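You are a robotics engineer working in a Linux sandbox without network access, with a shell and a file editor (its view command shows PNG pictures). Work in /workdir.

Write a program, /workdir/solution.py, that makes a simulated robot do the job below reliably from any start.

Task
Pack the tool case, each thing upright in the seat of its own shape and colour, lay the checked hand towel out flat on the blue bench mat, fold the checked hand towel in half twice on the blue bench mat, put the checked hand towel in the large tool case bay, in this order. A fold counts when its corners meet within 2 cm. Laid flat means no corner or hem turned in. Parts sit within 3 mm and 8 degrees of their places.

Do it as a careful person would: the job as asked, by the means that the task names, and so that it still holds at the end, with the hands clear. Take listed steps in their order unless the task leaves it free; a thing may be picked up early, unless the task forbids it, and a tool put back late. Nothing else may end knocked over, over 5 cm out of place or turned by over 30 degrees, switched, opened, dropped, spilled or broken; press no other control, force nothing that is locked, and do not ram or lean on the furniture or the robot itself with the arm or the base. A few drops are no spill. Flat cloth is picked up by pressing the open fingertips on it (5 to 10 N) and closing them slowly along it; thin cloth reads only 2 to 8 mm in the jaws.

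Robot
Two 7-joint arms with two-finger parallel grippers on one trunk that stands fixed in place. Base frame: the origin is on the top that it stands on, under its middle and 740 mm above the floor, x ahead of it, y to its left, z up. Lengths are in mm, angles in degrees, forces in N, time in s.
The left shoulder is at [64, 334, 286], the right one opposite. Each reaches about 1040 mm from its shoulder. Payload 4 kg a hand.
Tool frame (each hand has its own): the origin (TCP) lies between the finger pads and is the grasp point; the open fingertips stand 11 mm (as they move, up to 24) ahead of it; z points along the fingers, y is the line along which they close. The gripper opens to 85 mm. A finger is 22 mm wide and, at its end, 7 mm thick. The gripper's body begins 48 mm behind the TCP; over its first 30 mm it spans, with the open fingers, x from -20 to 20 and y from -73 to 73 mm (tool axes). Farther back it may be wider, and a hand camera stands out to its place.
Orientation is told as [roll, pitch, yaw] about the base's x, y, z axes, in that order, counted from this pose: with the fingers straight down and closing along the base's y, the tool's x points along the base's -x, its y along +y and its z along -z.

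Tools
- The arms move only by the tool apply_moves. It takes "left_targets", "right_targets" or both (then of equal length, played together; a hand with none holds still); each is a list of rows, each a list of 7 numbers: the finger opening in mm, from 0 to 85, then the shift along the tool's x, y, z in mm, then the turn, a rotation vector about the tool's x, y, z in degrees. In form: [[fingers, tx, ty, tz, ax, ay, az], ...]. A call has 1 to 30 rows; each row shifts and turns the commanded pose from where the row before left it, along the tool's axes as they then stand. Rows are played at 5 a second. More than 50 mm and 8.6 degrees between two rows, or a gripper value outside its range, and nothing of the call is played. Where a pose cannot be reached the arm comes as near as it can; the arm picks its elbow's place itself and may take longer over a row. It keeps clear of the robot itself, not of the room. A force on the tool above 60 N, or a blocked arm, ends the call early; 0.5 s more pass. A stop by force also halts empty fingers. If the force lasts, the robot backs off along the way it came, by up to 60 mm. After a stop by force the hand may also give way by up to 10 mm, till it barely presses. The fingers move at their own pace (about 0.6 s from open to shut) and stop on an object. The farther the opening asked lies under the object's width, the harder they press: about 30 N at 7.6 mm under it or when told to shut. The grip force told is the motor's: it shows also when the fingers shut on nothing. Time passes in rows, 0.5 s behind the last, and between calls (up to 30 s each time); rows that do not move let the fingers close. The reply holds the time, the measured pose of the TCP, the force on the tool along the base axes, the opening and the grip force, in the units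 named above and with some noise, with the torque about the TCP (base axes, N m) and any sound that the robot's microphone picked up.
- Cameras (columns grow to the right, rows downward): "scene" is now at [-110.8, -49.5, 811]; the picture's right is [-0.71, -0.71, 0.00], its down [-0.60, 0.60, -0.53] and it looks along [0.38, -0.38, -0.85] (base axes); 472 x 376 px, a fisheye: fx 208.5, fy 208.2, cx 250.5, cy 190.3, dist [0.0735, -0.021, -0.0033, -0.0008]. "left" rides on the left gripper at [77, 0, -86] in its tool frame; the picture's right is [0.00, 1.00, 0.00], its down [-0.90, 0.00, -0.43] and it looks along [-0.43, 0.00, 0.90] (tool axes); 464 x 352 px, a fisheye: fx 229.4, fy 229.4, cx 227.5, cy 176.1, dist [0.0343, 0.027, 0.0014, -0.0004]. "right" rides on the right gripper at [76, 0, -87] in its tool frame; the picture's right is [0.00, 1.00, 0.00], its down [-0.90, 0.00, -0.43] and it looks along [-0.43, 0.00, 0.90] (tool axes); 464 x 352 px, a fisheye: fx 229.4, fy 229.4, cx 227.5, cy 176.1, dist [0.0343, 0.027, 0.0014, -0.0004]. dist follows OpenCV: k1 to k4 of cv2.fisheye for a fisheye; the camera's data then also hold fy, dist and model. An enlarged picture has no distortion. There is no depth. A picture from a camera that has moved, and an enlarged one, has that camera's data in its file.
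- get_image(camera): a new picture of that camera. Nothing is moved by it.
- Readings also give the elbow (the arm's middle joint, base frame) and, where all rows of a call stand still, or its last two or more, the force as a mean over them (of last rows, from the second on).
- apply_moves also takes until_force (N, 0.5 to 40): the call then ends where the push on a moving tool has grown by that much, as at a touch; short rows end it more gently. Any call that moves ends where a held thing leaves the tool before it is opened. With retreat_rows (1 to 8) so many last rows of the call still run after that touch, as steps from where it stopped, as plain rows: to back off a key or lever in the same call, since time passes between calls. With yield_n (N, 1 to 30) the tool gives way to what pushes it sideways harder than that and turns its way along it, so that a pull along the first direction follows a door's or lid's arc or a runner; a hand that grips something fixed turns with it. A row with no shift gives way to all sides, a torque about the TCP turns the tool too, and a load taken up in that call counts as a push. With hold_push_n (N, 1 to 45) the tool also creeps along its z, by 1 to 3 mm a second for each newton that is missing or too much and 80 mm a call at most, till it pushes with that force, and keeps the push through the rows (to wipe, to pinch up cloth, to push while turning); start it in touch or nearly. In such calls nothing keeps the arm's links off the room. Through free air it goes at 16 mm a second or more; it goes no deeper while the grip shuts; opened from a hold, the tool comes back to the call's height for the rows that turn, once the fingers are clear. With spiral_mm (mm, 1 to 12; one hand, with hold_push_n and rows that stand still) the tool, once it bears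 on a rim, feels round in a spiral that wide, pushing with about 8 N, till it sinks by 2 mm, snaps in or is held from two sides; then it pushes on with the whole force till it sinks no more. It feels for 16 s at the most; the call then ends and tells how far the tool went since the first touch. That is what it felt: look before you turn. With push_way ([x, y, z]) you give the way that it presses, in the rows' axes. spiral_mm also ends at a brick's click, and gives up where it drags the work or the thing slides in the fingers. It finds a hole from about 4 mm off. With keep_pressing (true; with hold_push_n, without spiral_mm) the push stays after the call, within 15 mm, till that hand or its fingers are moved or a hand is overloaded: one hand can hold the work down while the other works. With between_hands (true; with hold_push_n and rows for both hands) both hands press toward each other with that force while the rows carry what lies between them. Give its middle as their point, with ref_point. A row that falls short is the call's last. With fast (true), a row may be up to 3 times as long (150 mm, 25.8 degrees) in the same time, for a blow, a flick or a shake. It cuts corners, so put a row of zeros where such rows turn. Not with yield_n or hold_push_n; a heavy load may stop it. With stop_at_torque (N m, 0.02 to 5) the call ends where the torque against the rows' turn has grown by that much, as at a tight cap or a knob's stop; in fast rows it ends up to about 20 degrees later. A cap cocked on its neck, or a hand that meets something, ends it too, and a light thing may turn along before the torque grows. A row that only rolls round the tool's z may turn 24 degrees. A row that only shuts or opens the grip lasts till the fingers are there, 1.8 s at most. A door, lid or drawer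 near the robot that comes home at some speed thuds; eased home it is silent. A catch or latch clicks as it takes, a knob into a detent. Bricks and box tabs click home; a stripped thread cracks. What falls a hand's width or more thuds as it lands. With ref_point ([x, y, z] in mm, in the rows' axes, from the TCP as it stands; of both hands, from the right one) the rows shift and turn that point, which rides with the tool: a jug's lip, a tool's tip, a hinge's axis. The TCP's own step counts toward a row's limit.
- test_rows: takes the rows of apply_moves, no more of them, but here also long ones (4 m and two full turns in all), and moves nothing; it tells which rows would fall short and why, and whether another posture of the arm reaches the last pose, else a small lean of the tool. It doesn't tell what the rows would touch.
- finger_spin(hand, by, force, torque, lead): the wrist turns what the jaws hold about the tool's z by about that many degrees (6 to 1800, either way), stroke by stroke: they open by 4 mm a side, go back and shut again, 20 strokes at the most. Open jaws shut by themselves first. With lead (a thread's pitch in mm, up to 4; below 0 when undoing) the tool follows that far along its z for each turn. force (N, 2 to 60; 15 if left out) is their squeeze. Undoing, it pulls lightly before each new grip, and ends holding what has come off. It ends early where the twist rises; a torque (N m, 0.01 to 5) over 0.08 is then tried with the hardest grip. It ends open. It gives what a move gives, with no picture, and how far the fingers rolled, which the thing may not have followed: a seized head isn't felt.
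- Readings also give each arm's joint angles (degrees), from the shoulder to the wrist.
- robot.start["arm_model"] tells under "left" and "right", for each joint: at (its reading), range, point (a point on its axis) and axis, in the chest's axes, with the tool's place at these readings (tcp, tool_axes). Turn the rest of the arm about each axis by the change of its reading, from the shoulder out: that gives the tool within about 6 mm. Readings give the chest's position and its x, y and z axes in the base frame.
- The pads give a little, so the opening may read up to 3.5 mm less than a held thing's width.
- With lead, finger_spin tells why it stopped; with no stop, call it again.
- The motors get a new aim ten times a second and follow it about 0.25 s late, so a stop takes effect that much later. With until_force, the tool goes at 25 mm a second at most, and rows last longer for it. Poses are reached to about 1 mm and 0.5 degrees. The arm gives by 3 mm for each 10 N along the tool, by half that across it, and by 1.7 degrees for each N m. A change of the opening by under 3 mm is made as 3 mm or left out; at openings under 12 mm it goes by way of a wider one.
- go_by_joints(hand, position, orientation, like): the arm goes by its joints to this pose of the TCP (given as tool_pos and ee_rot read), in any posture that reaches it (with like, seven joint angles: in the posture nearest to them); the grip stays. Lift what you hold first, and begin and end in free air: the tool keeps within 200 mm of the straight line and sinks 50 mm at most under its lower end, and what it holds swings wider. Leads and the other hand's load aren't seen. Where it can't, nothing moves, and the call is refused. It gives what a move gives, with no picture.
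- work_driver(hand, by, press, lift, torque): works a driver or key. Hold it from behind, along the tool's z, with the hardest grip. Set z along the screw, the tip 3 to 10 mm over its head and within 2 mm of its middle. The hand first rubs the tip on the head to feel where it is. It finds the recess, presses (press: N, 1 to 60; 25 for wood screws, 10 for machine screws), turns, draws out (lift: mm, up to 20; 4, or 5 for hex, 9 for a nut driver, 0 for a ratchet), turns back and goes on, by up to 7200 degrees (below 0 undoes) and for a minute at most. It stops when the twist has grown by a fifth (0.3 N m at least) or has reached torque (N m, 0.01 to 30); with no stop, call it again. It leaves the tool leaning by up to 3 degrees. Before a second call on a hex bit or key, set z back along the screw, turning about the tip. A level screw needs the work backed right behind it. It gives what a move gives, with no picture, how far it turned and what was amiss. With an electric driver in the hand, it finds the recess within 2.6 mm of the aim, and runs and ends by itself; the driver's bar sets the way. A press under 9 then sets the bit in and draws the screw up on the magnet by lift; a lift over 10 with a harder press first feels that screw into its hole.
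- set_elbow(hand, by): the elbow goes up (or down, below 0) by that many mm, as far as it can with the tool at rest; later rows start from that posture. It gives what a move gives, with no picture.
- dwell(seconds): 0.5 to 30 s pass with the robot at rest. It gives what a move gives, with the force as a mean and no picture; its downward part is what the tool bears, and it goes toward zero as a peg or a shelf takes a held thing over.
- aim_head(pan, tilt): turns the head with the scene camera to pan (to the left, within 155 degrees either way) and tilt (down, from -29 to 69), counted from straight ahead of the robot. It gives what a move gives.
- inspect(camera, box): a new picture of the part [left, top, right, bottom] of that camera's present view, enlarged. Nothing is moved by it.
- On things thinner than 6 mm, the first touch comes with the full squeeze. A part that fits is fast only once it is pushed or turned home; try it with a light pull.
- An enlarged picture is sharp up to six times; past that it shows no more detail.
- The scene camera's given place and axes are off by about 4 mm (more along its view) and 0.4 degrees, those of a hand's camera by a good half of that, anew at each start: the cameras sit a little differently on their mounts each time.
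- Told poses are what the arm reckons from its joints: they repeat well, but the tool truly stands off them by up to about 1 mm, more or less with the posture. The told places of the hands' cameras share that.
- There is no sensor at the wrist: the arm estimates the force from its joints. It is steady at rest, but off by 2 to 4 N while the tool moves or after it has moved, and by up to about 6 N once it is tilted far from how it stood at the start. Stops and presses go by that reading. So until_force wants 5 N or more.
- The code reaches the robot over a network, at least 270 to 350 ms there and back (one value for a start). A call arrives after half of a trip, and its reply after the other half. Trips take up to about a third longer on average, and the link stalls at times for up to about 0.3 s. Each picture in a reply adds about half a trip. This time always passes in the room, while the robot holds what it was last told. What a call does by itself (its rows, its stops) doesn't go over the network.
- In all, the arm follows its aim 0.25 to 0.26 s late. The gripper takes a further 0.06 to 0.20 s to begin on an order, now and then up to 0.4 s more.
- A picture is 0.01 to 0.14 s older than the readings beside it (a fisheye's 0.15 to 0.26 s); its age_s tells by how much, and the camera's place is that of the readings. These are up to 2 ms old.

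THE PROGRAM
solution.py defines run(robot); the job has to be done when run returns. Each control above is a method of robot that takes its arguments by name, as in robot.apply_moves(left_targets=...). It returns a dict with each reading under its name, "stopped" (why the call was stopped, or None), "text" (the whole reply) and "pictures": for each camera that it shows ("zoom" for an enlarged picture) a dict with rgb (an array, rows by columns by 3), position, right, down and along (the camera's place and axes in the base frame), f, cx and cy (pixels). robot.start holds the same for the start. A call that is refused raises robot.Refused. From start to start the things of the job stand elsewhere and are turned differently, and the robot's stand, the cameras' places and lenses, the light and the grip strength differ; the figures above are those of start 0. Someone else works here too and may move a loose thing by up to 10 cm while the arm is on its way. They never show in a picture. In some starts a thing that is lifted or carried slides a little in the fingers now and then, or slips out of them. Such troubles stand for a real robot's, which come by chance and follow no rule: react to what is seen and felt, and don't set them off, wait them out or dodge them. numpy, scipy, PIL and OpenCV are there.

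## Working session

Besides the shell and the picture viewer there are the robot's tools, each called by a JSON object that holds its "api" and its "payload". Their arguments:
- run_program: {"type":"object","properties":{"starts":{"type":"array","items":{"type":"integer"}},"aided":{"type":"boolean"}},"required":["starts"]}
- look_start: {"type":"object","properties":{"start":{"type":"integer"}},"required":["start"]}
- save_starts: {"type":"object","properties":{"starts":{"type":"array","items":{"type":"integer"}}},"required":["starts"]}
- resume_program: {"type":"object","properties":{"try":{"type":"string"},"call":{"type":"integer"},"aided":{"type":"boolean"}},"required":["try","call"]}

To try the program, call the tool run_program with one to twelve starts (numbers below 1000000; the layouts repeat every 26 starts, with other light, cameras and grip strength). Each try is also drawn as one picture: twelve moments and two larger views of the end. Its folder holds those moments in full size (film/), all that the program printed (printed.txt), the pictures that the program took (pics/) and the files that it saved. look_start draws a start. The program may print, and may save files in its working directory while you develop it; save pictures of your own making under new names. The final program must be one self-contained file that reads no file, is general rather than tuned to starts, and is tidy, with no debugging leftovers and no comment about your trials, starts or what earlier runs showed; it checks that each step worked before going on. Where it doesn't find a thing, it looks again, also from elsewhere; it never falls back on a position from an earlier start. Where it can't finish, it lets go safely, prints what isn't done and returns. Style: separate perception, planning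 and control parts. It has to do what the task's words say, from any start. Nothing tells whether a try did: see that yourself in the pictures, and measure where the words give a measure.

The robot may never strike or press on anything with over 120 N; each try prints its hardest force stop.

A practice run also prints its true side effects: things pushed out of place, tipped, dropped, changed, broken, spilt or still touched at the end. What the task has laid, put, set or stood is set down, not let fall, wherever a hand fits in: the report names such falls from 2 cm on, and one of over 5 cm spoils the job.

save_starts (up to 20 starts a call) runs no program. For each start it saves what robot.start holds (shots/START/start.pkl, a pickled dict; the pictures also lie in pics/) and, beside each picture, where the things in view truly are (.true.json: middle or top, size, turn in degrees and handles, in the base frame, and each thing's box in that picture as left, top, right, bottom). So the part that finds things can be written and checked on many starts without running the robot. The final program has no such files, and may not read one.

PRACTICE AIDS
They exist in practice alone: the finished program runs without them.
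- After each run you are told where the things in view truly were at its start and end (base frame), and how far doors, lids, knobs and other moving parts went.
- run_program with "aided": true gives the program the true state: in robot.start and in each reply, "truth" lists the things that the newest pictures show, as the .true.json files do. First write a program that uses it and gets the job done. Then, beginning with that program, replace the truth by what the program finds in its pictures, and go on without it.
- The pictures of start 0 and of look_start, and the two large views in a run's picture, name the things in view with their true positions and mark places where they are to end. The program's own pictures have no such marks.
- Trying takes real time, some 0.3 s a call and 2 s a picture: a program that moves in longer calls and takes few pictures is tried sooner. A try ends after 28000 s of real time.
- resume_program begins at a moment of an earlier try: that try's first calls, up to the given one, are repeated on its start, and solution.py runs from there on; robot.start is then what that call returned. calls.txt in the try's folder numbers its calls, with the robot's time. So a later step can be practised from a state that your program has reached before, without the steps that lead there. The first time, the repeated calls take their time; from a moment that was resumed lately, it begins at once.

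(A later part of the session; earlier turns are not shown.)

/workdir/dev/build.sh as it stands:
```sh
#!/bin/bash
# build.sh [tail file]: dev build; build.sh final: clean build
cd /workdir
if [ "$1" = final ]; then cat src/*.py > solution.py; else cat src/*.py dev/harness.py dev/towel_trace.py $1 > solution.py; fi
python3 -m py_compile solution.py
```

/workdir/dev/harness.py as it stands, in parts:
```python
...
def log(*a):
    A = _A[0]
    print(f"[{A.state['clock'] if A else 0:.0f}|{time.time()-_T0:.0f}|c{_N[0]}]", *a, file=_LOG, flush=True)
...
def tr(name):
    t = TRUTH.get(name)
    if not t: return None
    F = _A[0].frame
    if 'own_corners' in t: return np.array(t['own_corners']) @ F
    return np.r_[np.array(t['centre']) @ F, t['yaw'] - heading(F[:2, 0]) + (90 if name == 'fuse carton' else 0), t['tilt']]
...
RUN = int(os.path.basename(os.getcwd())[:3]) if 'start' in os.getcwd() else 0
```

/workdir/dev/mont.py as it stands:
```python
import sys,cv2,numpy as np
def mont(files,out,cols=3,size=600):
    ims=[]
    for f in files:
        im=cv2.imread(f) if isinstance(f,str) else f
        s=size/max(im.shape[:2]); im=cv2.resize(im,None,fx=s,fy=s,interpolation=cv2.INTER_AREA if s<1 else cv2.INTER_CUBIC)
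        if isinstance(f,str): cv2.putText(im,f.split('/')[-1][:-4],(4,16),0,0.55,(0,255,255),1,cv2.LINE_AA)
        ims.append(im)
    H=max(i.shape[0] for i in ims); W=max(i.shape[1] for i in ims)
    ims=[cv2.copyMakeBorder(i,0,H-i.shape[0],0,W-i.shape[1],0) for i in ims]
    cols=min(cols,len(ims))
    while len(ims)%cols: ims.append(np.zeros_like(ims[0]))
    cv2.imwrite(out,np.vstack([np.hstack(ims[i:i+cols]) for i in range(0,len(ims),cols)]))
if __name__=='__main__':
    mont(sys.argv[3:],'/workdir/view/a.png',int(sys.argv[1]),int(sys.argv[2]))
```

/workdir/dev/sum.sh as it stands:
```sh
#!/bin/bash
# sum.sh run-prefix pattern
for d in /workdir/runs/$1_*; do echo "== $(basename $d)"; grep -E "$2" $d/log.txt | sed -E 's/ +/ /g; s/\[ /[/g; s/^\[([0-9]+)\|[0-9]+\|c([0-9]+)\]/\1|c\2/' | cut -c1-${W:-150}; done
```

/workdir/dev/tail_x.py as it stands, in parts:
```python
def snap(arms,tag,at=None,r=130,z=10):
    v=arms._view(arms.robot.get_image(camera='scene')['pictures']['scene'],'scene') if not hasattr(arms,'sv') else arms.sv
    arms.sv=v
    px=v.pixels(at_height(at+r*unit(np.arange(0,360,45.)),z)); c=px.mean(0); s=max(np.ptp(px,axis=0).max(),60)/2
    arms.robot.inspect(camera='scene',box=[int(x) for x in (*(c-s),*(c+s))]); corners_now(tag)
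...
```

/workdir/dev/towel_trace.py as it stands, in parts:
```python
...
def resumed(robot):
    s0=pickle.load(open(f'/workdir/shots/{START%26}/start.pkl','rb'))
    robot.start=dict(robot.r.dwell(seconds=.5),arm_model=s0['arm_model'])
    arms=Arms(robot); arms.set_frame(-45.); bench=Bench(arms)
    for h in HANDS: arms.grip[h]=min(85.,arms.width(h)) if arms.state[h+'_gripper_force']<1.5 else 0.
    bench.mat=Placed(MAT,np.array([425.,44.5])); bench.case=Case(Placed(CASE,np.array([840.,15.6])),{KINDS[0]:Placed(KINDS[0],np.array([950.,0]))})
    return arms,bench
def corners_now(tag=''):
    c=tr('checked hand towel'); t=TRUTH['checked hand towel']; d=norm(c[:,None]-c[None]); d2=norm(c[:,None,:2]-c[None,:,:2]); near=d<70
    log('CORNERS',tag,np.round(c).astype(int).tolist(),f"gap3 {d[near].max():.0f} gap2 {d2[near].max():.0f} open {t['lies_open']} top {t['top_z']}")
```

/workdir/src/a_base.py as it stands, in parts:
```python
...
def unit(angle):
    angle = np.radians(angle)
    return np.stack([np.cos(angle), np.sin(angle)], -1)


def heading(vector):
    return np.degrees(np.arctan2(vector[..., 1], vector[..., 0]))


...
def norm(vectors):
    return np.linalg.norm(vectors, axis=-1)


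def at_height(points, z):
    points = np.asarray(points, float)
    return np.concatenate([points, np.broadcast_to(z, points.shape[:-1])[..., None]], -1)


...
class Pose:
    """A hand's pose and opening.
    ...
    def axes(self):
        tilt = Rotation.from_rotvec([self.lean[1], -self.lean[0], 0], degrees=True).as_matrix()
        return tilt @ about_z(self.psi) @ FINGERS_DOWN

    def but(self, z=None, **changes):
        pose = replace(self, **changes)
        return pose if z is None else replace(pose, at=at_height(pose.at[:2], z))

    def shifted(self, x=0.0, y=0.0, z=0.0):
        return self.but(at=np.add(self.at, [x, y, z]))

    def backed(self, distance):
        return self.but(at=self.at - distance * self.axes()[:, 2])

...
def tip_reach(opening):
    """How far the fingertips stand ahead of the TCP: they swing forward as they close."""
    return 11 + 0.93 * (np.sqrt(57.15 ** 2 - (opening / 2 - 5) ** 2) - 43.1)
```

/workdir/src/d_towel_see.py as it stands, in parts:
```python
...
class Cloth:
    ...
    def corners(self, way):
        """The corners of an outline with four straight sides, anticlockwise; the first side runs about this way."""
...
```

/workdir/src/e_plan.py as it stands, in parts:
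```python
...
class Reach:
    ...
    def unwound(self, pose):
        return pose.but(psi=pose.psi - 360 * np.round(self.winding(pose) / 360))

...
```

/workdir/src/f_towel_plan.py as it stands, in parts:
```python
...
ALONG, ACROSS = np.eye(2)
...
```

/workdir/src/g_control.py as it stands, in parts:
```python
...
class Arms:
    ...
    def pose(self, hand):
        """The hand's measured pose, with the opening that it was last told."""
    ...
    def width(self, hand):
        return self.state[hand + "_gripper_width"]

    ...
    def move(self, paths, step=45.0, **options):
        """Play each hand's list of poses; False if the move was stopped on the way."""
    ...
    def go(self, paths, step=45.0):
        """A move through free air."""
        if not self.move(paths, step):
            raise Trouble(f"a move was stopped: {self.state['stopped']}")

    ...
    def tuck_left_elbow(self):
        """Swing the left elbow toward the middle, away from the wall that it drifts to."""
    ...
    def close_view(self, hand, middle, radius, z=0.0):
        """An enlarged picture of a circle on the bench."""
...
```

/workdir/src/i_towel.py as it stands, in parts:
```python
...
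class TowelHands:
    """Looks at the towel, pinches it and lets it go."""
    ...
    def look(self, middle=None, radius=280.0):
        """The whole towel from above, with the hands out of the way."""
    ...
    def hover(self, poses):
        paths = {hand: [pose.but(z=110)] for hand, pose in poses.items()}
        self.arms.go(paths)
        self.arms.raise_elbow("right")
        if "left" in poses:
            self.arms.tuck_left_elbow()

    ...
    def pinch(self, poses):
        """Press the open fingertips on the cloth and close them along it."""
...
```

{"api": "resume_program", "payload": {"try": "034_start2", "call": 125, "aided": true}}

```text
start 2: the program ran to its end; ended at 231 s after 23 calls; force stops 0; side effects: kit towel is still touched; picture: runs/035_start2/film.png
truly, at the start (base frame, mm): solder reel middle [227.0, -470.0, 15.0], turned -146.0 degrees; signal finder middle [272.0, -550.0, 17.0], turned 72.0 degrees; flux tin middle [182.0, -400.0, 11.0], turned -103.0 degrees; aerial splitter middle [335.0, -629.0, 14.0], turned -76.0 degrees; fuse carton middle [445.0, -650.0, 12.0], turned -127.0 degrees; tape roll middle [431.0, -732.0, 10.0], turned -99.0 degrees; meter battery middle [526.0, -777.0, 9.0], turned -133.0 degrees; power adaptor middle [566.0, -833.0, 23.0], turned -47.0 degrees; checked hand towel middle [669.0, -272.0, 19.0], its own corners [[649.0, -323.0, 1.0], [561.0, -227.0, 2.0], [594.0, -211.0, 1.0], [771.0, -286.0, 1.0]], 21% lying open; blue bench mat top [332.0, -269.0, 3.0], turned -45.0 degrees; large tool case bay top [552.0, -530.0, 5.0], turned -45.0 degrees
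truly, at the end (base frame, mm): solder reel middle [227.0, -470.0, 15.0], turned -146.0 degrees; signal finder middle [272.0, -550.0, 17.0], turned 72.0 degrees; flux tin middle [182.0, -400.0, 11.0], turned -103.0 degrees; meter battery middle [526.0, -777.0, 9.0], turned -133.0 degrees; power adaptor middle [566.0, -833.0, 23.0], turned -47.0 degrees; checked hand towel middle [405.0, -212.0, 37.0], its own corners [[521.0, -264.0, 155.0], [528.0, -256.0, 123.0], [313.0, -44.0, 10.0], [310.0, -59.0, 6.0]], 40% lying open; blue bench mat top [332.0, -269.0, 3.0], turned -45.0 degrees; large tool case bay top [552.0, -530.0, 5.0], turned -45.0 degrees; tool case middle [605.0, -583.0, 18.0], turned -45.0 degrees
```

{"api": "resume_program", "payload": {"try": "034_start2", "call": 125, "aided": true}}

```text
start 2: the program ran to its end; ended at 230 s after 23 calls; force stops 0; side effects: kit towel is still touched; picture: runs/036_start2/film.png
truly, at the start (base frame, mm): solder reel middle [227.0, -470.0, 15.0], turned -146.0 degrees; signal finder middle [272.0, -550.0, 17.0], turned 72.0 degrees; flux tin middle [182.0, -400.0, 11.0], turned -103.0 degrees; aerial splitter middle [335.0, -629.0, 14.0], turned -76.0 degrees; fuse carton middle [445.0, -650.0, 12.0], turned -127.0 degrees; tape roll middle [431.0, -732.0, 10.0], turned -99.0 degrees; meter battery middle [526.0, -777.0, 9.0], turned -133.0 degrees; power adaptor middle [566.0, -833.0, 23.0], turned -47.0 degrees; checked hand towel middle [669.0, -272.0, 19.0], its own corners [[649.0, -323.0, 1.0], [561.0, -227.0, 2.0], [594.0, -211.0, 1.0], [771.0, -286.0, 1.0]], 21% lying open; blue bench mat top [332.0, -269.0, 3.0], turned -45.0 degrees; large tool case bay top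 [552.0, -530.0, 5.0], turned -45.0 degrees
truly, at the end (base frame, mm): solder reel middle [227.0, -470.0, 15.0], turned -146.0 degrees; signal finder middle [272.0, -550.0, 17.0], turned 72.0 degrees; flux tin middle [182.0, -400.0, 11.0], turned -103.0 degrees; meter battery middle [526.0, -777.0, 9.0], turned -133.0 degrees; power adaptor middle [566.0, -833.0, 23.0], turned -47.0 degrees; checked hand towel middle [401.0, -214.0, 21.0], its own corners [[525.0, -256.0, 129.0], [588.0, -311.0, 4.0], [307.0, -38.0, 10.0], [304.0, -53.0, 6.0]], 46% lying open; blue bench mat top [332.0, -269.0, 3.0], turned -45.0 degrees; large tool case bay top [552.0, -530.0, 5.0], turned -45.0 degrees; tool case middle [605.0, -583.0, 18.0], turned -45.0 degrees
```

{"api": "resume_program", "payload": {"try": "034_start2", "call": 125, "aided": true}}

```text
start 2: the program ran to its end; ended at 230 s after 23 calls; force stops 0; side effects: kit towel is still touched; picture: runs/037_start2/film.png
truly, at the start (base frame, mm): solder reel middle [227.0, -470.0, 15.0], turned -146.0 degrees; signal finder middle [272.0, -550.0, 17.0], turned 72.0 degrees; flux tin middle [182.0, -400.0, 11.0], turned -103.0 degrees; aerial splitter middle [335.0, -629.0, 14.0], turned -76.0 degrees; fuse carton middle [445.0, -650.0, 12.0], turned -127.0 degrees; tape roll middle [431.0, -732.0, 10.0], turned -99.0 degrees; meter battery middle [526.0, -777.0, 9.0], turned -133.0 degrees; power adaptor middle [566.0, -833.0, 23.0], turned -47.0 degrees; checked hand towel middle [669.0, -272.0, 19.0], its own corners [[649.0, -323.0, 1.0], [561.0, -227.0, 2.0], [594.0, -211.0, 1.0], [771.0, -286.0, 1.0]], 21% lying open; blue bench mat top [332.0, -269.0, 3.0], turned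 -45.0 degrees; large tool case bay top [552.0, -530.0, 5.0], turned -45.0 degrees
truly, at the end (base frame, mm): solder reel middle [227.0, -470.0, 15.0], turned -146.0 degrees; signal finder middle [272.0, -550.0, 17.0], turned 72.0 degrees; flux tin middle [182.0, -400.0, 11.0], turned -103.0 degrees; aerial splitter middle [335.0, -629.0, 14.0], turned -76.0 degrees; meter battery middle [526.0, -777.0, 9.0], turned -133.0 degrees; power adaptor middle [566.0, -833.0, 23.0], turned -47.0 degrees; checked hand towel middle [401.0, -211.0, 44.0], its own corners [[517.0, -248.0, 155.0], [520.0, -243.0, 126.0], [313.0, -44.0, 9.0], [316.0, -61.0, 7.0]], 39% lying open; blue bench mat top [332.0, -269.0, 3.0], turned -45.0 degrees; large tool case bay top [552.0, -530.0, 5.0], turned -45.0 degrees; tool case middle [605.0, -583.0, 18.0], turned -45.0 degrees
```

{"api": "resume_program", "payload": {"try": "034_start2", "call": 125, "aided": true}}

```text
start 2: the program ran to its end; ended at 230 s after 23 calls; force stops 0; side effects: kit towel is still touched; picture: runs/038_start2/film.png
truly, at the start (base frame, mm): solder reel middle [227.0, -470.0, 15.0], turned -146.0 degrees; signal finder middle [272.0, -550.0, 17.0], turned 72.0 degrees; flux tin middle [182.0, -400.0, 11.0], turned -103.0 degrees; aerial splitter middle [335.0, -629.0, 14.0], turned -76.0 degrees; fuse carton middle [445.0, -650.0, 12.0], turned -127.0 degrees; tape roll middle [431.0, -732.0, 10.0], turned -99.0 degrees; meter battery middle [526.0, -777.0, 9.0], turned -133.0 degrees; power adaptor middle [566.0, -833.0, 23.0], turned -47.0 degrees; checked hand towel middle [669.0, -272.0, 19.0], its own corners [[649.0, -323.0, 1.0], [561.0, -227.0, 2.0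], [594.0, -211.0, 1.0], [771.0, -286.0, 1.0]], 21% lying open; blue bench mat top [332.0, -269.0, 3.0], turned -45.0 degrees; large tool case bay top [552.0, -530.0, 5.0], turned -45.0 degrees
truly, at the end (base frame, mm): solder reel middle [227.0, -470.0, 15.0], turned -146.0 degrees; signal finder middle [272.0, -550.0, 17.0], turned 72.0 degrees; flux tin middle [182.0, -400.0, 11.0], turned -103.0 degrees; power adaptor middle [566.0, -833.0, 23.0], turned -47.0 degrees; checked hand towel middle [391.0, -209.0, 19.0], its own corners [[525.0, -254.0, 139.0], [575.0, -300.0, 4.0], [301.0, -33.0, 10.0], [296.0, -48.0, 6.0]], 47% lying open; blue bench mat top [332.0, -269.0, 3.0], turned -45.0 degrees; large tool case bay top [552.0, -530.0, 5.0], turned -45.0 degrees; tool case middle [605.0, -583.0, 18.0], turned -45.0 degrees
```

```bash
cd /workdir; for r in 035 036 037 038; do W=170 dev/sum.sh $r "CORNERS|Error|Trouble|TIP"; done; python3 dev/mont.py 5 330 $(for r in 035 036 037 038; do ls runs/$r*/pics/*zoom.png | tail -5; done)
```

```text
== 035_start2
216|c10 TIP pressed z 21.6 w 63.2 gf 4.9 F [1.1 -0.2 13.8] [[626, 192, 10], [624, 197, 4]]
220|c13 TIP g22 z 27.9 w 20.5 gf 1.2 F [-0.5 0.4 13.9] [[625, 192, 26], [624, 193, 4]]
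224|c16 TIP shut z 28.9 w 7.5 gf 10.7 F [-4.7 1.4 16.2] [[613, 183, 35], [618, 192, 5]]
227|c19 TIP lifted z 49.7 w 2.5 gf 22.4 F [0.5 -1.1 -2.1] [[606, 179, 55], [606, 189, 23]]
230|c22 CORNERS up [[555, 182, 155], [554, 192, 123], [252, 190, 10], [261, 177, 6]] gap3 34 gap2 15 open 0.4 top 155.0
== 036_start2
216|c10 TIP pressed z 27.4 w 40.8 gf 0.8 F [0.4 -2.2 6.3] [[624, 192, 10], [623, 196, 4]]
220|c13 TIP g22 z 29.1 w 22.8 gf 2.0 F [-3. -0.6 6.9] [[617, 193, 5], [624, 197, 4]]
224|c16 TIP shut z 29.2 w 10.8 gf 21.4 F [-2.5 2. 6.9] [[612, 191, 10], [634, 196, 4]]
227|c19 TIP lifted z 56.0 w 10.5 gf 20.1 F [1.2 -0.6 -1.9] [[603, 189, 36], [636, 196, 4]]
229|c22 CORNERS up [[552, 191, 129], [636, 196, 4], [244, 190, 10], [252, 177, 6]] gap3 16 gap2 15 open 0.46 top 142.0
== 037_start2
216|c10 TIP pressed z 22.7 w 61.5 gf 2.0 F [-0.1 -0.6 7. ] [[620, 194, 12], [622, 197, 4]]
219|c13 TIP g22 z 27.9 w 22.5 gf 1.8 F [-0.8 -3.3 7.8] [[612, 194, 11], [608, 197, 4]]
223|c16 TIP shut z 30.5 w 8.0 gf 23.0 F [-1.3 1. 10.6] [[602, 190, 36], [602, 196, 6]]
227|c19 TIP lifted z 54.5 w 3.5 gf 22.2 F [0.6 0.1 -2.4] [[590, 188, 59], [588, 194, 30]]
229|c22 CORNERS up [[541, 190, 155], [540, 196, 126], [252, 190, 9], [267, 180, 7]] gap3 30 gap2 17 open 0.39 top 155.0
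== 038_start2
216|c10 TIP pressed z 27.3 w 42.0 gf 2.5 F [2.5 -1.6 9.2] [[623, 193, 10], [623, 196, 4]]
220|c13 TIP g22 z 28.7 w 21.2 gf 2.4 F [3.7 -1.9 10.5] [[623, 190, 8], [622, 197, 4]]
223|c16 TIP shut z 28.5 w 6.5 gf 8.5 F [4.2 0.1 8.8] [[608, 192, 18], [612, 197, 4]]
226|c19 TIP lifted z 51.4 w 1.5 gf 22.2 F [0.5 -0.2 -2.2] [[596, 190, 40], [614, 195, 4]]
228|c22 CORNERS up [[551, 192, 138], [619, 194, 4], [236, 190, 10], [243, 175, 6]] gap3 16 gap2 16 open 0.47 top 142.0
```

View /workdir/view/a.png

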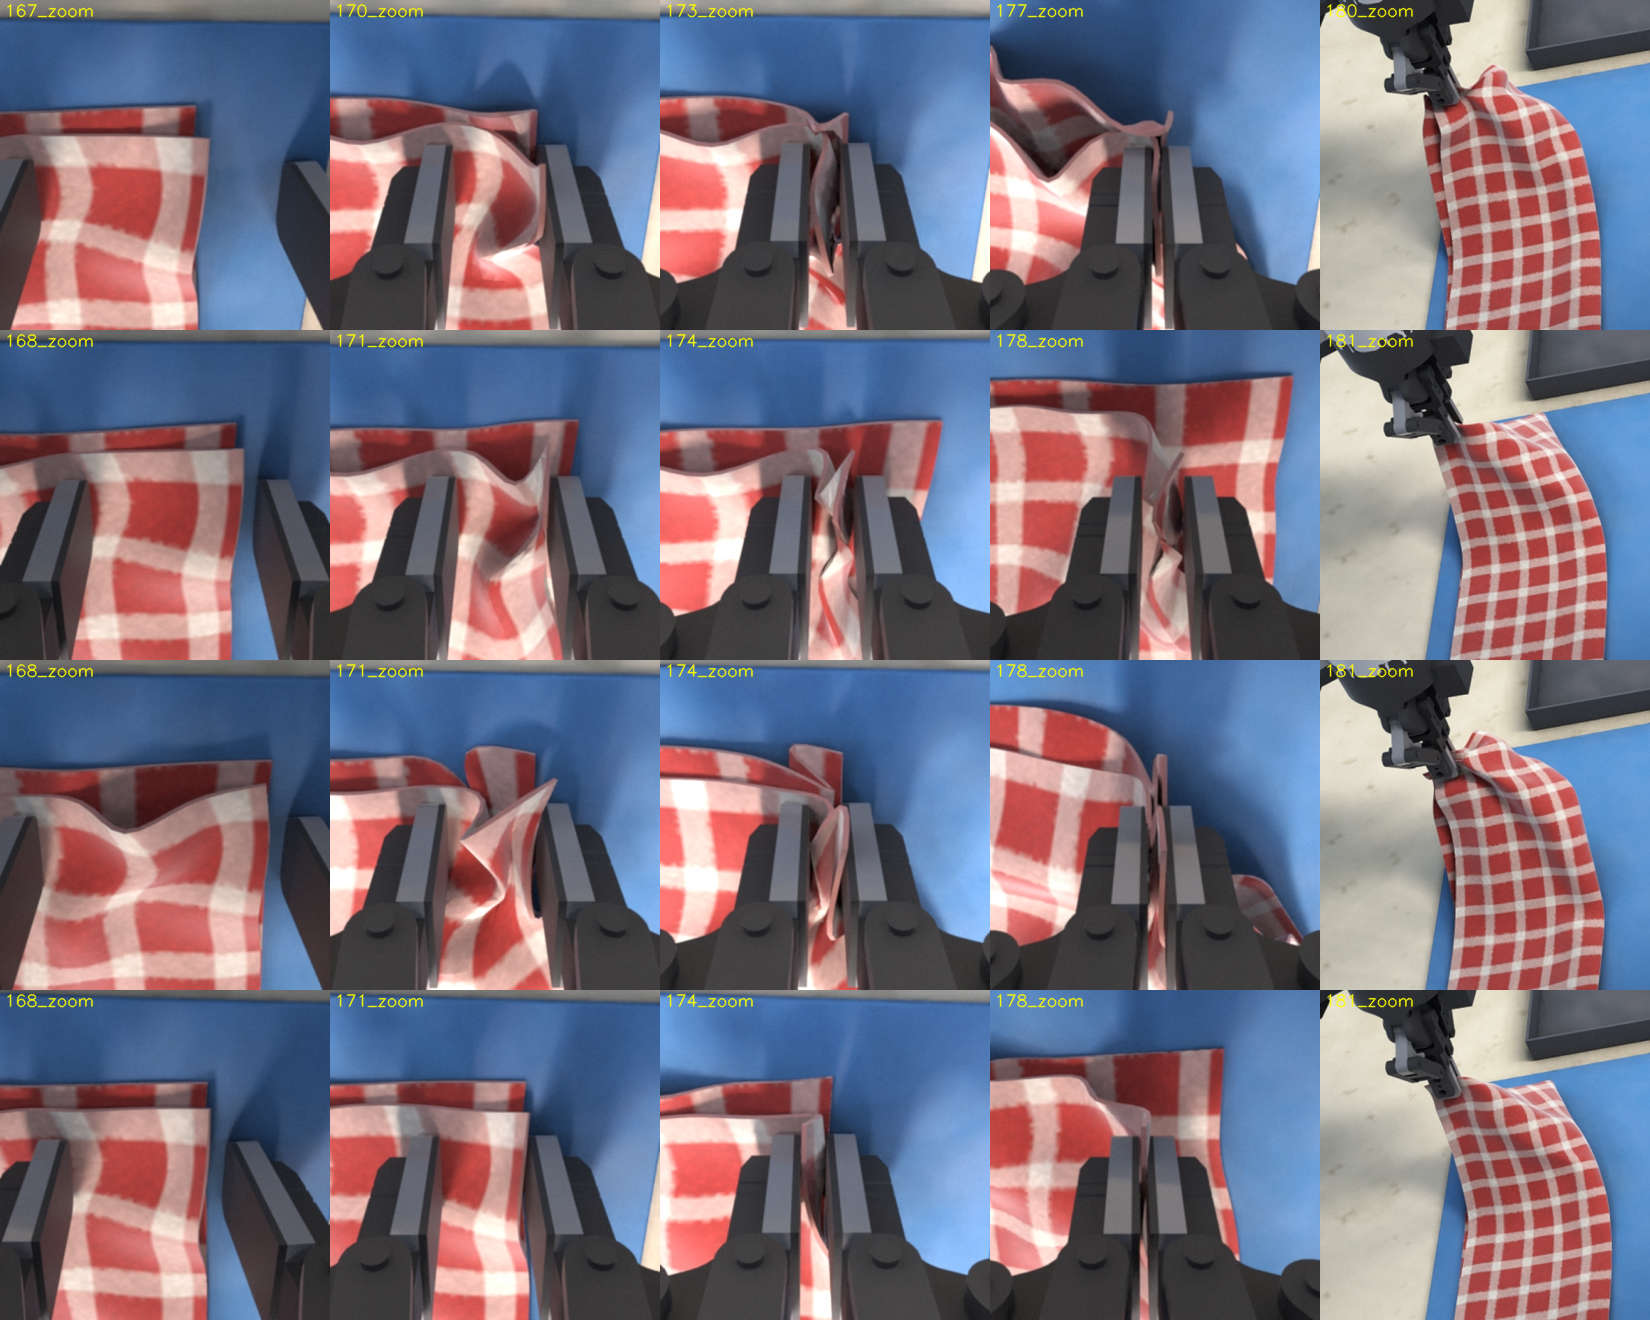

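```bash
cd /workdir && cat > dev/x1.py <<'EOF'
def leaned(H,h,at,psi,lean,o,z):
    p=Pose(np.zeros(3),psi,lean*unit(psi),o); f=p.axes()[:,2]
    return H.arms.reach[h].unwound(p.but(at=at_height(at,z+11*abs(np.sin(np.radians(lean))))-tip_reach(o)*f))
def dev(robot):
    arms,bench=resumed(robot); H=TowelHands(bench)
    c=H.look(np.array([425.,120]),210); q=c.corners(ALONG); log(q); a,b=(q[0]+q[1])/2,(q[2]+q[3])/2; w=unit(heading(b-a)); ps=heading(w)
    R=leaned(H,'right',a+12*w,ps,6,40,8); H.hover({'right':R}); H.pinch({'right':R}); log('PINCHED',arms.width('right'))
    R=arms.pose('right'); two=RUN%2
    if two:
        L=leaned(H,'left',b-22*w,ps+180,22,60,12)
        arms.go({'left':[L.backed(150)]}); arms.tuck_left_elbow()
        arms.go({'right':[R.shifted(z=22)]},10.); arms.go({'left':[L.backed(70)]}); arms.close_view('left',b-30*w,70,20); corners_now('22')
        arms.go({'right':[R.shifted(z=45)]},10.); arms.close_view('left',b-30*w,70,20); corners_now('45')
        arms.go({'left':[L]},15.); arms.close_view('left',b-30*w,70,20)
        arms.go({'left':[L.but(grip=0)]*2}); log('PINCHED',arms.width('left')); arms.close_view('left',b-30*w,70,20); corners_now('clamped')
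        P={'right':R.shifted(z=25),'left':L.but(grip=0)}; trail=ALONG*-1
    else:
        P={'right':R}; trail=unit(180-20.)
        arms.go({'right':[R.shifted(z=45)]},10.); snap(arms,'45',a,200)
    arms.go({h:[p.shifted(z=200)] for h,p in P.items()},20.); snap(arms,'up',a+50*w,150,120)
    arms.go({h:[p.shifted(-70,z=205)] for h,p in P.items()},20.)
    arms.go({h:[p.shifted(-70,z=205).shifted(*(-trail*200*s),-195*s) for s in (.5,1)]+[p.shifted(-70,z=4 if not two or h=='left' else -12).shifted(*(-trail*205))] for h,p in P.items()},15.); snap(arms,'down',a+50*w,200)
    arms.move({h:[arms.pose(h).but(grip=30)]*2+[arms.pose(h).but(grip=30).backed(60)] for h in P},15.)
    H.look(np.array([460.,120]),140); corners_now('fold2')
EOF
cat dev/xfold.py dev/x1.py > dev/tail_x.py; dev/build.sh dev/tail_x.py
```

```text
(no output)
```

{"api": "resume_program", "payload": {"try": "034_start2", "call": 125, "aided": true}}

```text
start 2: the program ran to its end; ended at 267 s after 40 calls; force stops 0; side effects: none; picture: runs/039_start2/film.png
truly, at the start (base frame, mm): solder reel middle [227.0, -470.0, 15.0], turned -146.0 degrees; signal finder middle [272.0, -550.0, 17.0], turned 72.0 degrees; flux tin middle [182.0, -400.0, 11.0], turned -103.0 degrees; aerial splitter middle [335.0, -629.0, 14.0], turned -76.0 degrees; fuse carton middle [445.0, -650.0, 12.0], turned -127.0 degrees; tape roll middle [431.0, -732.0, 10.0], turned -99.0 degrees; meter battery middle [526.0, -777.0, 9.0], turned -133.0 degrees; power adaptor middle [566.0, -833.0, 23.0], turned -47.0 degrees; checked hand towel middle [669.0, -272.0, 19.0], its own corners [[649.0, -323.0, 1.0], [561.0, -227.0, 2.0], [594.0, -211.0, 1.0], [771.0, -286.0, 1.0]], 21% lying open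; blue bench mat top [332.0, -269.0, 3.0], turned -45.0 degrees; large tool case bay top [552.0, -530.0, 5.0], turned -45.0 degrees
truly, at the end (base frame, mm): solder reel middle [227.0, -470.0, 15.0], turned -146.0 degrees; signal finder middle [272.0, -550.0, 17.0], turned 72.0 degrees; flux tin middle [182.0, -400.0, 11.0], turned -103.0 degrees; aerial splitter middle [335.0, -629.0, 14.0], turned -76.0 degrees; fuse carton middle [445.0, -650.0, 12.0], turned -127.0 degrees; tape roll middle [431.0, -732.0, 10.0], turned -99.0 degrees; power adaptor middle [566.0, -833.0, 23.0], turned -47.0 degrees; checked hand towel middle [445.0, -281.0, 10.0], its own corners [[458.0, -177.0, 4.0], [423.0, -174.0, 4.0], [413.0, -170.0, 6.0], [422.0, -166.0, 4.0]], 29% lying open; blue bench mat top [332.0, -269.0, 3.0], turned -45.0 degrees; large tool case bay top [552.0, -530.0, 5.0], turned -45.0 degrees
```

{"api": "resume_program", "payload": {"try": "034_start2", "call": 125, "aided": true}}

```text
start 2: the program ran to its end; ended at 247 s after 24 calls; force stops 0; side effects: none; picture: runs/040_start2/film.png
truly, at the start (base frame, mm): solder reel middle [227.0, -470.0, 15.0], turned -146.0 degrees; signal finder middle [272.0, -550.0, 17.0], turned 72.0 degrees; flux tin middle [182.0, -400.0, 11.0], turned -103.0 degrees; aerial splitter middle [335.0, -629.0, 14.0], turned -76.0 degrees; fuse carton middle [445.0, -650.0, 12.0], turned -127.0 degrees; tape roll middle [431.0, -732.0, 10.0], turned -99.0 degrees; meter battery middle [526.0, -777.0, 9.0], turned -133.0 degrees; power adaptor middle [566.0, -833.0, 23.0], turned -47.0 degrees; checked hand towel middle [669.0, -272.0, 19.0], its own corners [[649.0, -323.0, 1.0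], [561.0, -227.0, 2.0], [594.0, -211.0, 1.0], [771.0, -286.0, 1.0]], 21% lying open; blue bench mat top [332.0, -269.0, 3.0], turned -45.0 degrees; large tool case bay top [552.0, -530.0, 5.0], turned -45.0 degrees
truly, at the end (base frame, mm): solder reel middle [227.0, -470.0, 15.0], turned -146.0 degrees; signal finder middle [272.0, -550.0, 17.0], turned 72.0 degrees; flux tin middle [182.0, -400.0, 11.0], turned -103.0 degrees; aerial splitter middle [335.0, -629.0, 14.0], turned -76.0 degrees; fuse carton middle [445.0, -650.0, 12.0], turned -127.0 degrees; tape roll middle [431.0, -732.0, 10.0], turned -99.0 degrees; checked hand towel middle [367.0, -300.0, 17.0], its own corners [[349.0, -217.0, 7.0], [337.0, -228.0, 4.0], [322.0, -201.0, 4.0], [328.0, -198.0, 15.0]], 24% lying open; blue bench mat top [332.0, -269.0, 3.0], turned -45.0 degrees; large tool case bay top [552.0, -530.0, 5.0], turned -45.0 degrees
```

```bash
cd /workdir; for r in 039 040; do W=170 dev/sum.sh $r "CORNERS|Error|Trouble|PINCHED|look spr"; done; python3 dev/mont.py 4 400 $(ls runs/039*/pics/*zoom.png | tail -7) $(ls runs/040*/pics/*zoom.png | tail -4)
```

```text
== 039_start2
209|c6 look spread 0.51 flat False rect [429. 121.3 407.1 143.4 0.9]
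221|c10 PINCHED 3.5
230|c17 CORNERS 22 [[614, 175, 12], [617, 177, 4], [242, 167, 11], [250, 154, 6]] gap3 16 gap2 15 open 0.47 top 42.0
234|c20 CORNERS 45 [[607, 175, 12], [610, 176, 4], [252, 165, 11], [261, 152, 6]] gap3 16 gap2 15 open 0.44 top 67.0
240|c24 PINCHED 4.5
241|c26 CORNERS clamped [[592, 180, 8], [595, 181, 4], [274, 179, 7], [286, 165, 6]] gap3 18 gap2 18 open 0.41 top 67.0
244|c29 CORNERS up [[439, 199, 64], [434, 178, 47], [419, 163, 44], [420, 171, 64]] gap3 45 gap2 41 open 0.06 top 251.0
252|c32 CORNERS down [[449, 199, 4], [423, 177, 4], [412, 172, 7], [415, 182, 4]] gap3 46 gap2 46 open 0.22 top 76.0
267|c39 look spread 0.29 flat False rect [510.6 111.8 212.2 160. -4.8]
267|c39 CORNERS fold2 [[449, 199, 4], [422, 176, 4], [412, 172, 6], [416, 181, 4]] gap3 46 gap2 46 open 0.29 top 35.0
== 040_start2
209|c6 look spread 0.51 flat False rect [429. 121.3 407.1 143.4 0.9]
225|c10 PINCHED 5.5
227|c13 CORNERS 45 [[607, 175, 12], [610, 178, 4], [251, 169, 12], [258, 156, 6]] gap3 16 gap2 15 open 0.45 top 63.0
230|c15 CORNERS up [[429, 129, 5], [449, 122, 4], [400, 105, 4], [412, 97, 8]] gap3 52 gap2 52 open 0.09 top 221.0
238|c18 CORNERS down [[401, 93, 7], [400, 77, 4], [370, 86, 5], [373, 92, 17]] gap3 33 gap2 32 open 0.23 top 37.0
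247|c23 look spread 0.24 flat False rect [467.2 38.1 207.1 142.3 7.8]
247|c23 CORNERS fold2 [[400, 93, 7], [400, 77, 4], [370, 86, 4], [372, 92, 15]] gap3 33 gap2 31 open 0.24 top 37.0
```

View /workdir/view/a.png

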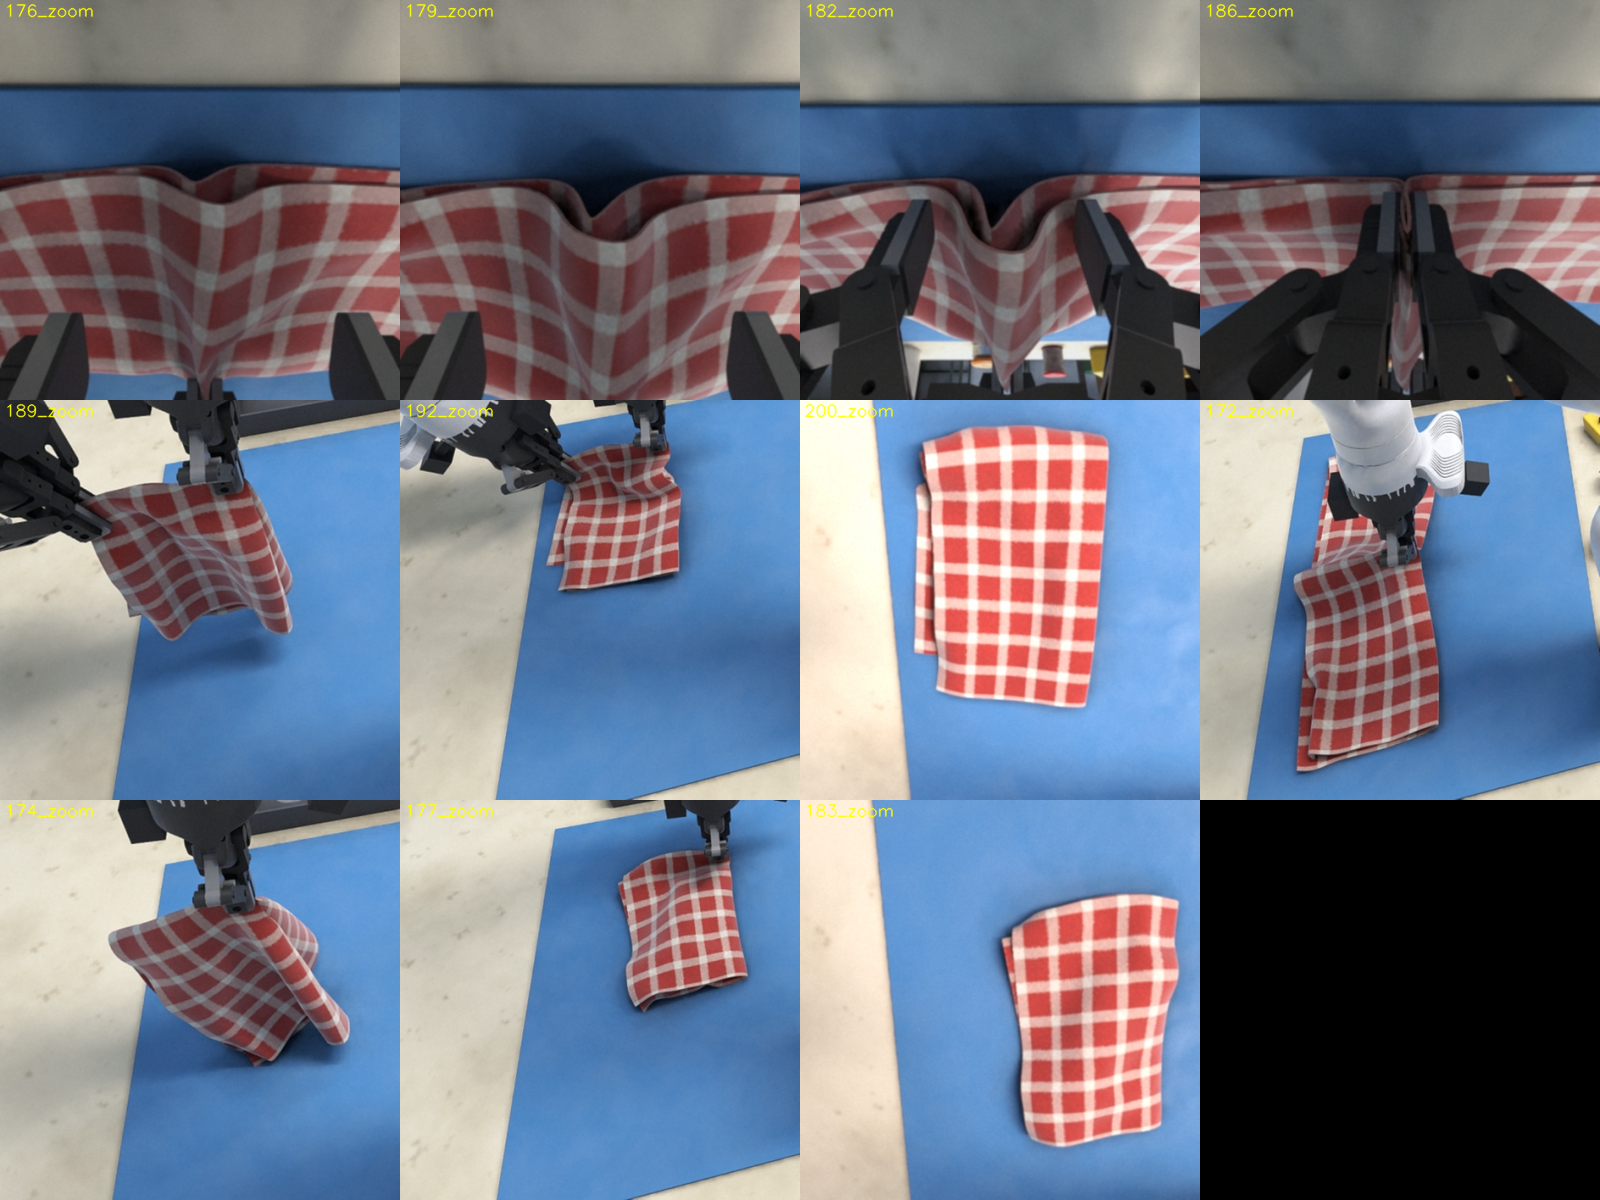

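```bash
cd /workdir && cat >> dev/xfold.py <<'EOF'
def leaned(H,h,at,psi,lean,o,z):
    p=Pose(np.zeros(3),psi,lean*unit(psi),o); f=p.axes()[:,2]
    return H.arms.reach[h].unwound(p.but(at=at_height(at,z+11*abs(np.sin(np.radians(lean))))-tip_reach(o)*f))
def tipped(at,z,psi,lean):
    p=Pose(np.zeros(3),psi,np.array(lean,float),0); return p.but(at=at_height(at,z)-tip_reach(0)*p.axes()[:,2])
def offs(tag,t,r):
    c=tr('checked hand towel'); m=c[:,:2].mean(0); d=norm(c[:,None]-c[None])
    log('OFFS',tag,'t',np.round((c[:,:2]-m)@t).astype(int).tolist(),'r',np.round((c[:,:2]-m)@r).astype(int).tolist(),'z',np.round(c[:,2]).astype(int).tolist(),f"gap {d.max():.0f} top {TRUTH['checked hand towel']['top_z']}",m.round())
def hanglay(H,C,psi,floor,pitch,back,extra,tag,ang=33,hang=235,low=8):
    arms=H.arms; h='right'; R=arms.pose(h); r=unit(psi); t=unit(psi-90.); d=unit(psi-90.+ang); tip=R.at+tip_reach(0)*R.axes()[:,2]
    r0=unit(R.psi); hp=psi+ang
    arms.go({h:[R.shifted(z=30),tipped(tip[:2]+40*r0,140,R.psi,-.6*pitch*r0),tipped(tip[:2]+90*r0,hang+45,R.psi,-pitch*r0)]},20.)
    S=C+(hang+extra)*d
    arms.go({h:[tipped(S,floor+hang+45,hp,-pitch*unit(hp)),tipped(S,floor+hang+8,hp,-pitch*unit(hp))]},25.); snap(arms,tag+' up',S,150,130); offs(tag+' up',t,r)
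    path=[tipped(C+(100+extra)*d,floor+100+low,hp,-pitch*unit(hp)),tipped(C+(extra+15)*d,floor+low+20,psi+ang/4,back*t*.8),tipped(C,floor+low,psi,back*t)]
    arms.go({h:path},15.); snap(arms,tag+' down',C+110*d,150); offs(tag+' down',t,r)
    p=arms.pose(h).but(grip=26); arms.move({h:[p,p,p.backed(60)]},15.)
    c=H.look(C+110*d,140); offs(tag,t,r); return c
EOF
cat > dev/x1.py <<'EOF'
def dev(robot):
    arms,bench=resumed(robot); H=TowelHands(bench); k=RUN%2
    c=H.look(np.array([425.,120]),210); q=c.corners(ALONG); log(q); a,b=(q[0]+q[1])/2,(q[2]+q[3])/2; w=unit(heading(b-a)); ps=heading(w)
    R=leaned(H,'right',a+12*w,ps,0,40,8); H.hover({'right':R}); H.pinch({'right':R}); log('PINCHED',arms.width('right'))
    C=np.array([560.,-60]); c=hanglay(H,C,180,3,30*k,30*k,30,'fold2')
    R=leaned(H,'right',C,180,0,44,10); H.hover({'right':R}); arms.close_view('right',C,70)
    arms.go({'right':[R]},10.); arms.close_view('right',C,50); arms.go({'right':[R.but(grip=0)]*2}); log('PINCHED',arms.width('right'))
    c=hanglay(H,np.array([815.,-66]),180,5,30*k,15*k,-10,'bay')
EOF
cat dev/xfold.py dev/x1.py > dev/tail_x.py; dev/build.sh dev/tail_x.py
```

```text
(no output)
```

{"api": "resume_program", "payload": {"try": "034_start2", "call": 125, "aided": true}}

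```text
start 2: the program ran to its end; ended at 284 s after 48 calls; force stops 0; side effects: none; picture: runs/041_start2/film.png
truly, at the start (base frame, mm): solder reel middle [227.0, -470.0, 15.0], turned -146.0 degrees; signal finder middle [272.0, -550.0, 17.0], turned 72.0 degrees; flux tin middle [182.0, -400.0, 11.0], turned -103.0 degrees; aerial splitter middle [335.0, -629.0, 14.0], turned -76.0 degrees; fuse carton middle [445.0, -650.0, 12.0], turned -127.0 degrees; tape roll middle [431.0, -732.0, 10.0], turned -99.0 degrees; meter battery middle [526.0, -777.0, 9.0], turned -133.0 degrees; power adaptor middle [566.0, -833.0, 23.0], turned -47.0 degrees; checked hand towel middle [669.0, -272.0, 19.0], its own corners [[649.0, -323.0, 1.0], [561.0, -227.0, 2.0], [594.0, -211.0, 1.0], [771.0, -286.0, 1.0]], 21% lying open; blue bench mat top [332.0, -269.0, 3.0], turned -45.0 degrees; large tool case bay top [552.0, -530.0, 5.0], turned -45.0 degrees
truly, at the end (base frame, mm): solder reel middle [227.0, -470.0, 15.0], turned -146.0 degrees; signal finder middle [272.0, -550.0, 17.0], turned 72.0 degrees; flux tin middle [182.0, -400.0, 11.0], turned -103.0 degrees; aerial splitter middle [335.0, -629.0, 14.0], turned -76.0 degrees; fuse carton middle [445.0, -650.0, 12.0], turned -127.0 degrees; tape roll middle [431.0, -732.0, 10.0], turned -99.0 degrees; checked hand towel middle [401.0, -274.0, 26.0], its own corners [[394.0, -168.0, 4.0], [430.0, -156.0, 4.0], [430.0, -212.0, 4.0], [392.0, -230.0, 4.0]], 21% lying open; blue bench mat top [332.0, -269.0, 3.0], turned -45.0 degrees; large tool case bay top [552.0, -530.0, 5.0], turned -45.0 degrees
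```

{"api": "resume_program", "payload": {"try": "034_start2", "call": 125, "aided": true}}

```text
start 2: the program ran to its end; ended at 274 s after 39 calls; force stops 0; side effects: none; picture: runs/042_start2/film.png
truly, at the start (base frame, mm): solder reel middle [227.0, -470.0, 15.0], turned -146.0 degrees; signal finder middle [272.0, -550.0, 17.0], turned 72.0 degrees; flux tin middle [182.0, -400.0, 11.0], turned -103.0 degrees; aerial splitter middle [335.0, -629.0, 14.0], turned -76.0 degrees; fuse carton middle [445.0, -650.0, 12.0], turned -127.0 degrees; tape roll middle [431.0, -732.0, 10.0], turned -99.0 degrees; meter battery middle [526.0, -777.0, 9.0], turned -133.0 degrees; power adaptor middle [566.0, -833.0, 23.0], turned -47.0 degrees; checked hand towel middle [669.0, -272.0, 19.0], its own corners [[649.0, -323.0, 1.0], [561.0, -227.0, 2.0], [594.0, -211.0, 1.0], [771.0, -286.0, 1.0]], 21% lying open; blue bench mat top [332.0, -269.0, 3.0], turned -45.0 degrees; large tool case bay top [552.0, -530.0, 5.0], turned -45.0 degrees
truly, at the end (base frame, mm): solder reel middle [227.0, -470.0, 15.0], turned -146.0 degrees; signal finder middle [272.0, -550.0, 17.0], turned 72.0 degrees; flux tin middle [182.0, -400.0, 11.0], turned -103.0 degrees; aerial splitter middle [335.0, -629.0, 14.0], turned -76.0 degrees; fuse carton middle [445.0, -650.0, 12.0], turned -127.0 degrees; tape roll middle [431.0, -732.0, 10.0], turned -99.0 degrees; meter battery middle [526.0, -777.0, 9.0], turned -133.0 degrees; power adaptor middle [566.0, -833.0, 23.0], turned -47.0 degrees; checked hand towel middle [548.0, -531.0, 19.0], its own corners [[583.0, -445.0, 6.0], [601.0, -437.0, 6.0], [633.0, -441.0, 31.0], [499.0, -464.0,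 17.0]], 25% lying open; blue bench mat top [332.0, -269.0, 3.0], turned -45.0 degrees; large tool case bay top [552.0, -530.0, 5.0], turned -45.0 degrees; tool case middle [605.0, -583.0, 18.0], turned -45.0 degrees
```

```bash
cd /workdir; for r in 041 042; do W=170 dev/sum.sh $r "OFFS|Error|Trouble|PINCHED|look spr"; done; python3 dev/mont.py 8 240 $(ls runs/041*/pics/*zoom.png | tail -8) $(ls runs/042*/pics/*zoom.png | tail -8)
```

```text
== 041_start2
209|c6 look spread 0.51 flat False rect [429. 121.3 407.1 143.4 0.9]
221|c10 PINCHED 8.0
231|c14 OFFS fold2 up t [-4, 25, 1, -21] r [22, -2, -18, -2] z [31, 16, 26, 40] gap 52 top 257.0 [425. 164.]
235|c16 OFFS fold2 down t [4, 39, -1, -41] r [29, 14, -28, -15] z [4, 4, 4, 6] gap 85 top 157.0 [426. 156.]
242|c21 look spread 0.21 flat False rect [477. 102.6 215.1 147.9 -83.2]
242|c21 OFFS fold2 t [4, 38, -1, -41] r [29, 12, -28, -13] z [4, 4, 4, 4] gap 83 top 91.0 [426. 156.]
252|c28 PINCHED 0.0
260|c31 OFFS bay up t [4, 38, -1, -41] r [29, 12, -28, -13] z [4, 4, 4, 4] gap 83 top 91.0 [426. 156.]
266|c33 OFFS bay down t [4, 38, -1, -41] r [29, 12, -28, -13] z [4, 4, 4, 4] gap 83 top 91.0 [426. 156.]
284|c47 look spread 0.21 flat False rect [477.6 99.6 218.6 147.6 -83.6]
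284|c47 OFFS bay t [4, 38, -1, -41] r [29, 12, -28, -13] z [4, 4, 4, 4] gap 83 top 91.0 [426. 156.]
== 042_start2
209|c6 look spread 0.51 flat False rect [429. 121.3 407.1 143.4 0.9]
221|c10 PINCHED 2.0
229|c14 OFFS fold2 up t [-18, 44, -1, -26] r [24, -23, -24, 23] z [41, 24, 19, 45] gap 86 top 259.0 [421. 164.]
236|c16 OFFS fold2 down t [-7, 25, 5, -24] r [15, -21, -22, 28] z [4, 8, 7, 13] gap 69 top 47.0 [505. 124.]
243|c21 look spread 0.24 flat False rect [518.2 37.4 223.9 152.6 -87.7]
243|c21 OFFS fold2 t [-7, 26, 7, -26] r [15, -21, -23, 28] z [4, 7, 6, 13] gap 71 top 48.0 [503. 127.]
253|c28 PINCHED 2.5
260|c31 OFFS bay up t [-11, 44, 21, -54] r [1, 13, -35, 21] z [61, 52, 29, 59] gap 99 top 268.0 [669. 133.]
266|c33 OFFS bay down t [5, 23, 42, -70] r [-2, -10, -34, 45] z [6, 8, 31, 18] gap 138 top 43.0 [726. 93.]
273|c38 look spread 0.24 flat False rect [748.3 22.8 231.2 160.4 -87.7]
273|c38 OFFS bay t [4, 22, 42, -69] r [-2, -9, -34, 44] z [6, 6, 31, 17] gap 137 top 44.0 [725. 94.]
```

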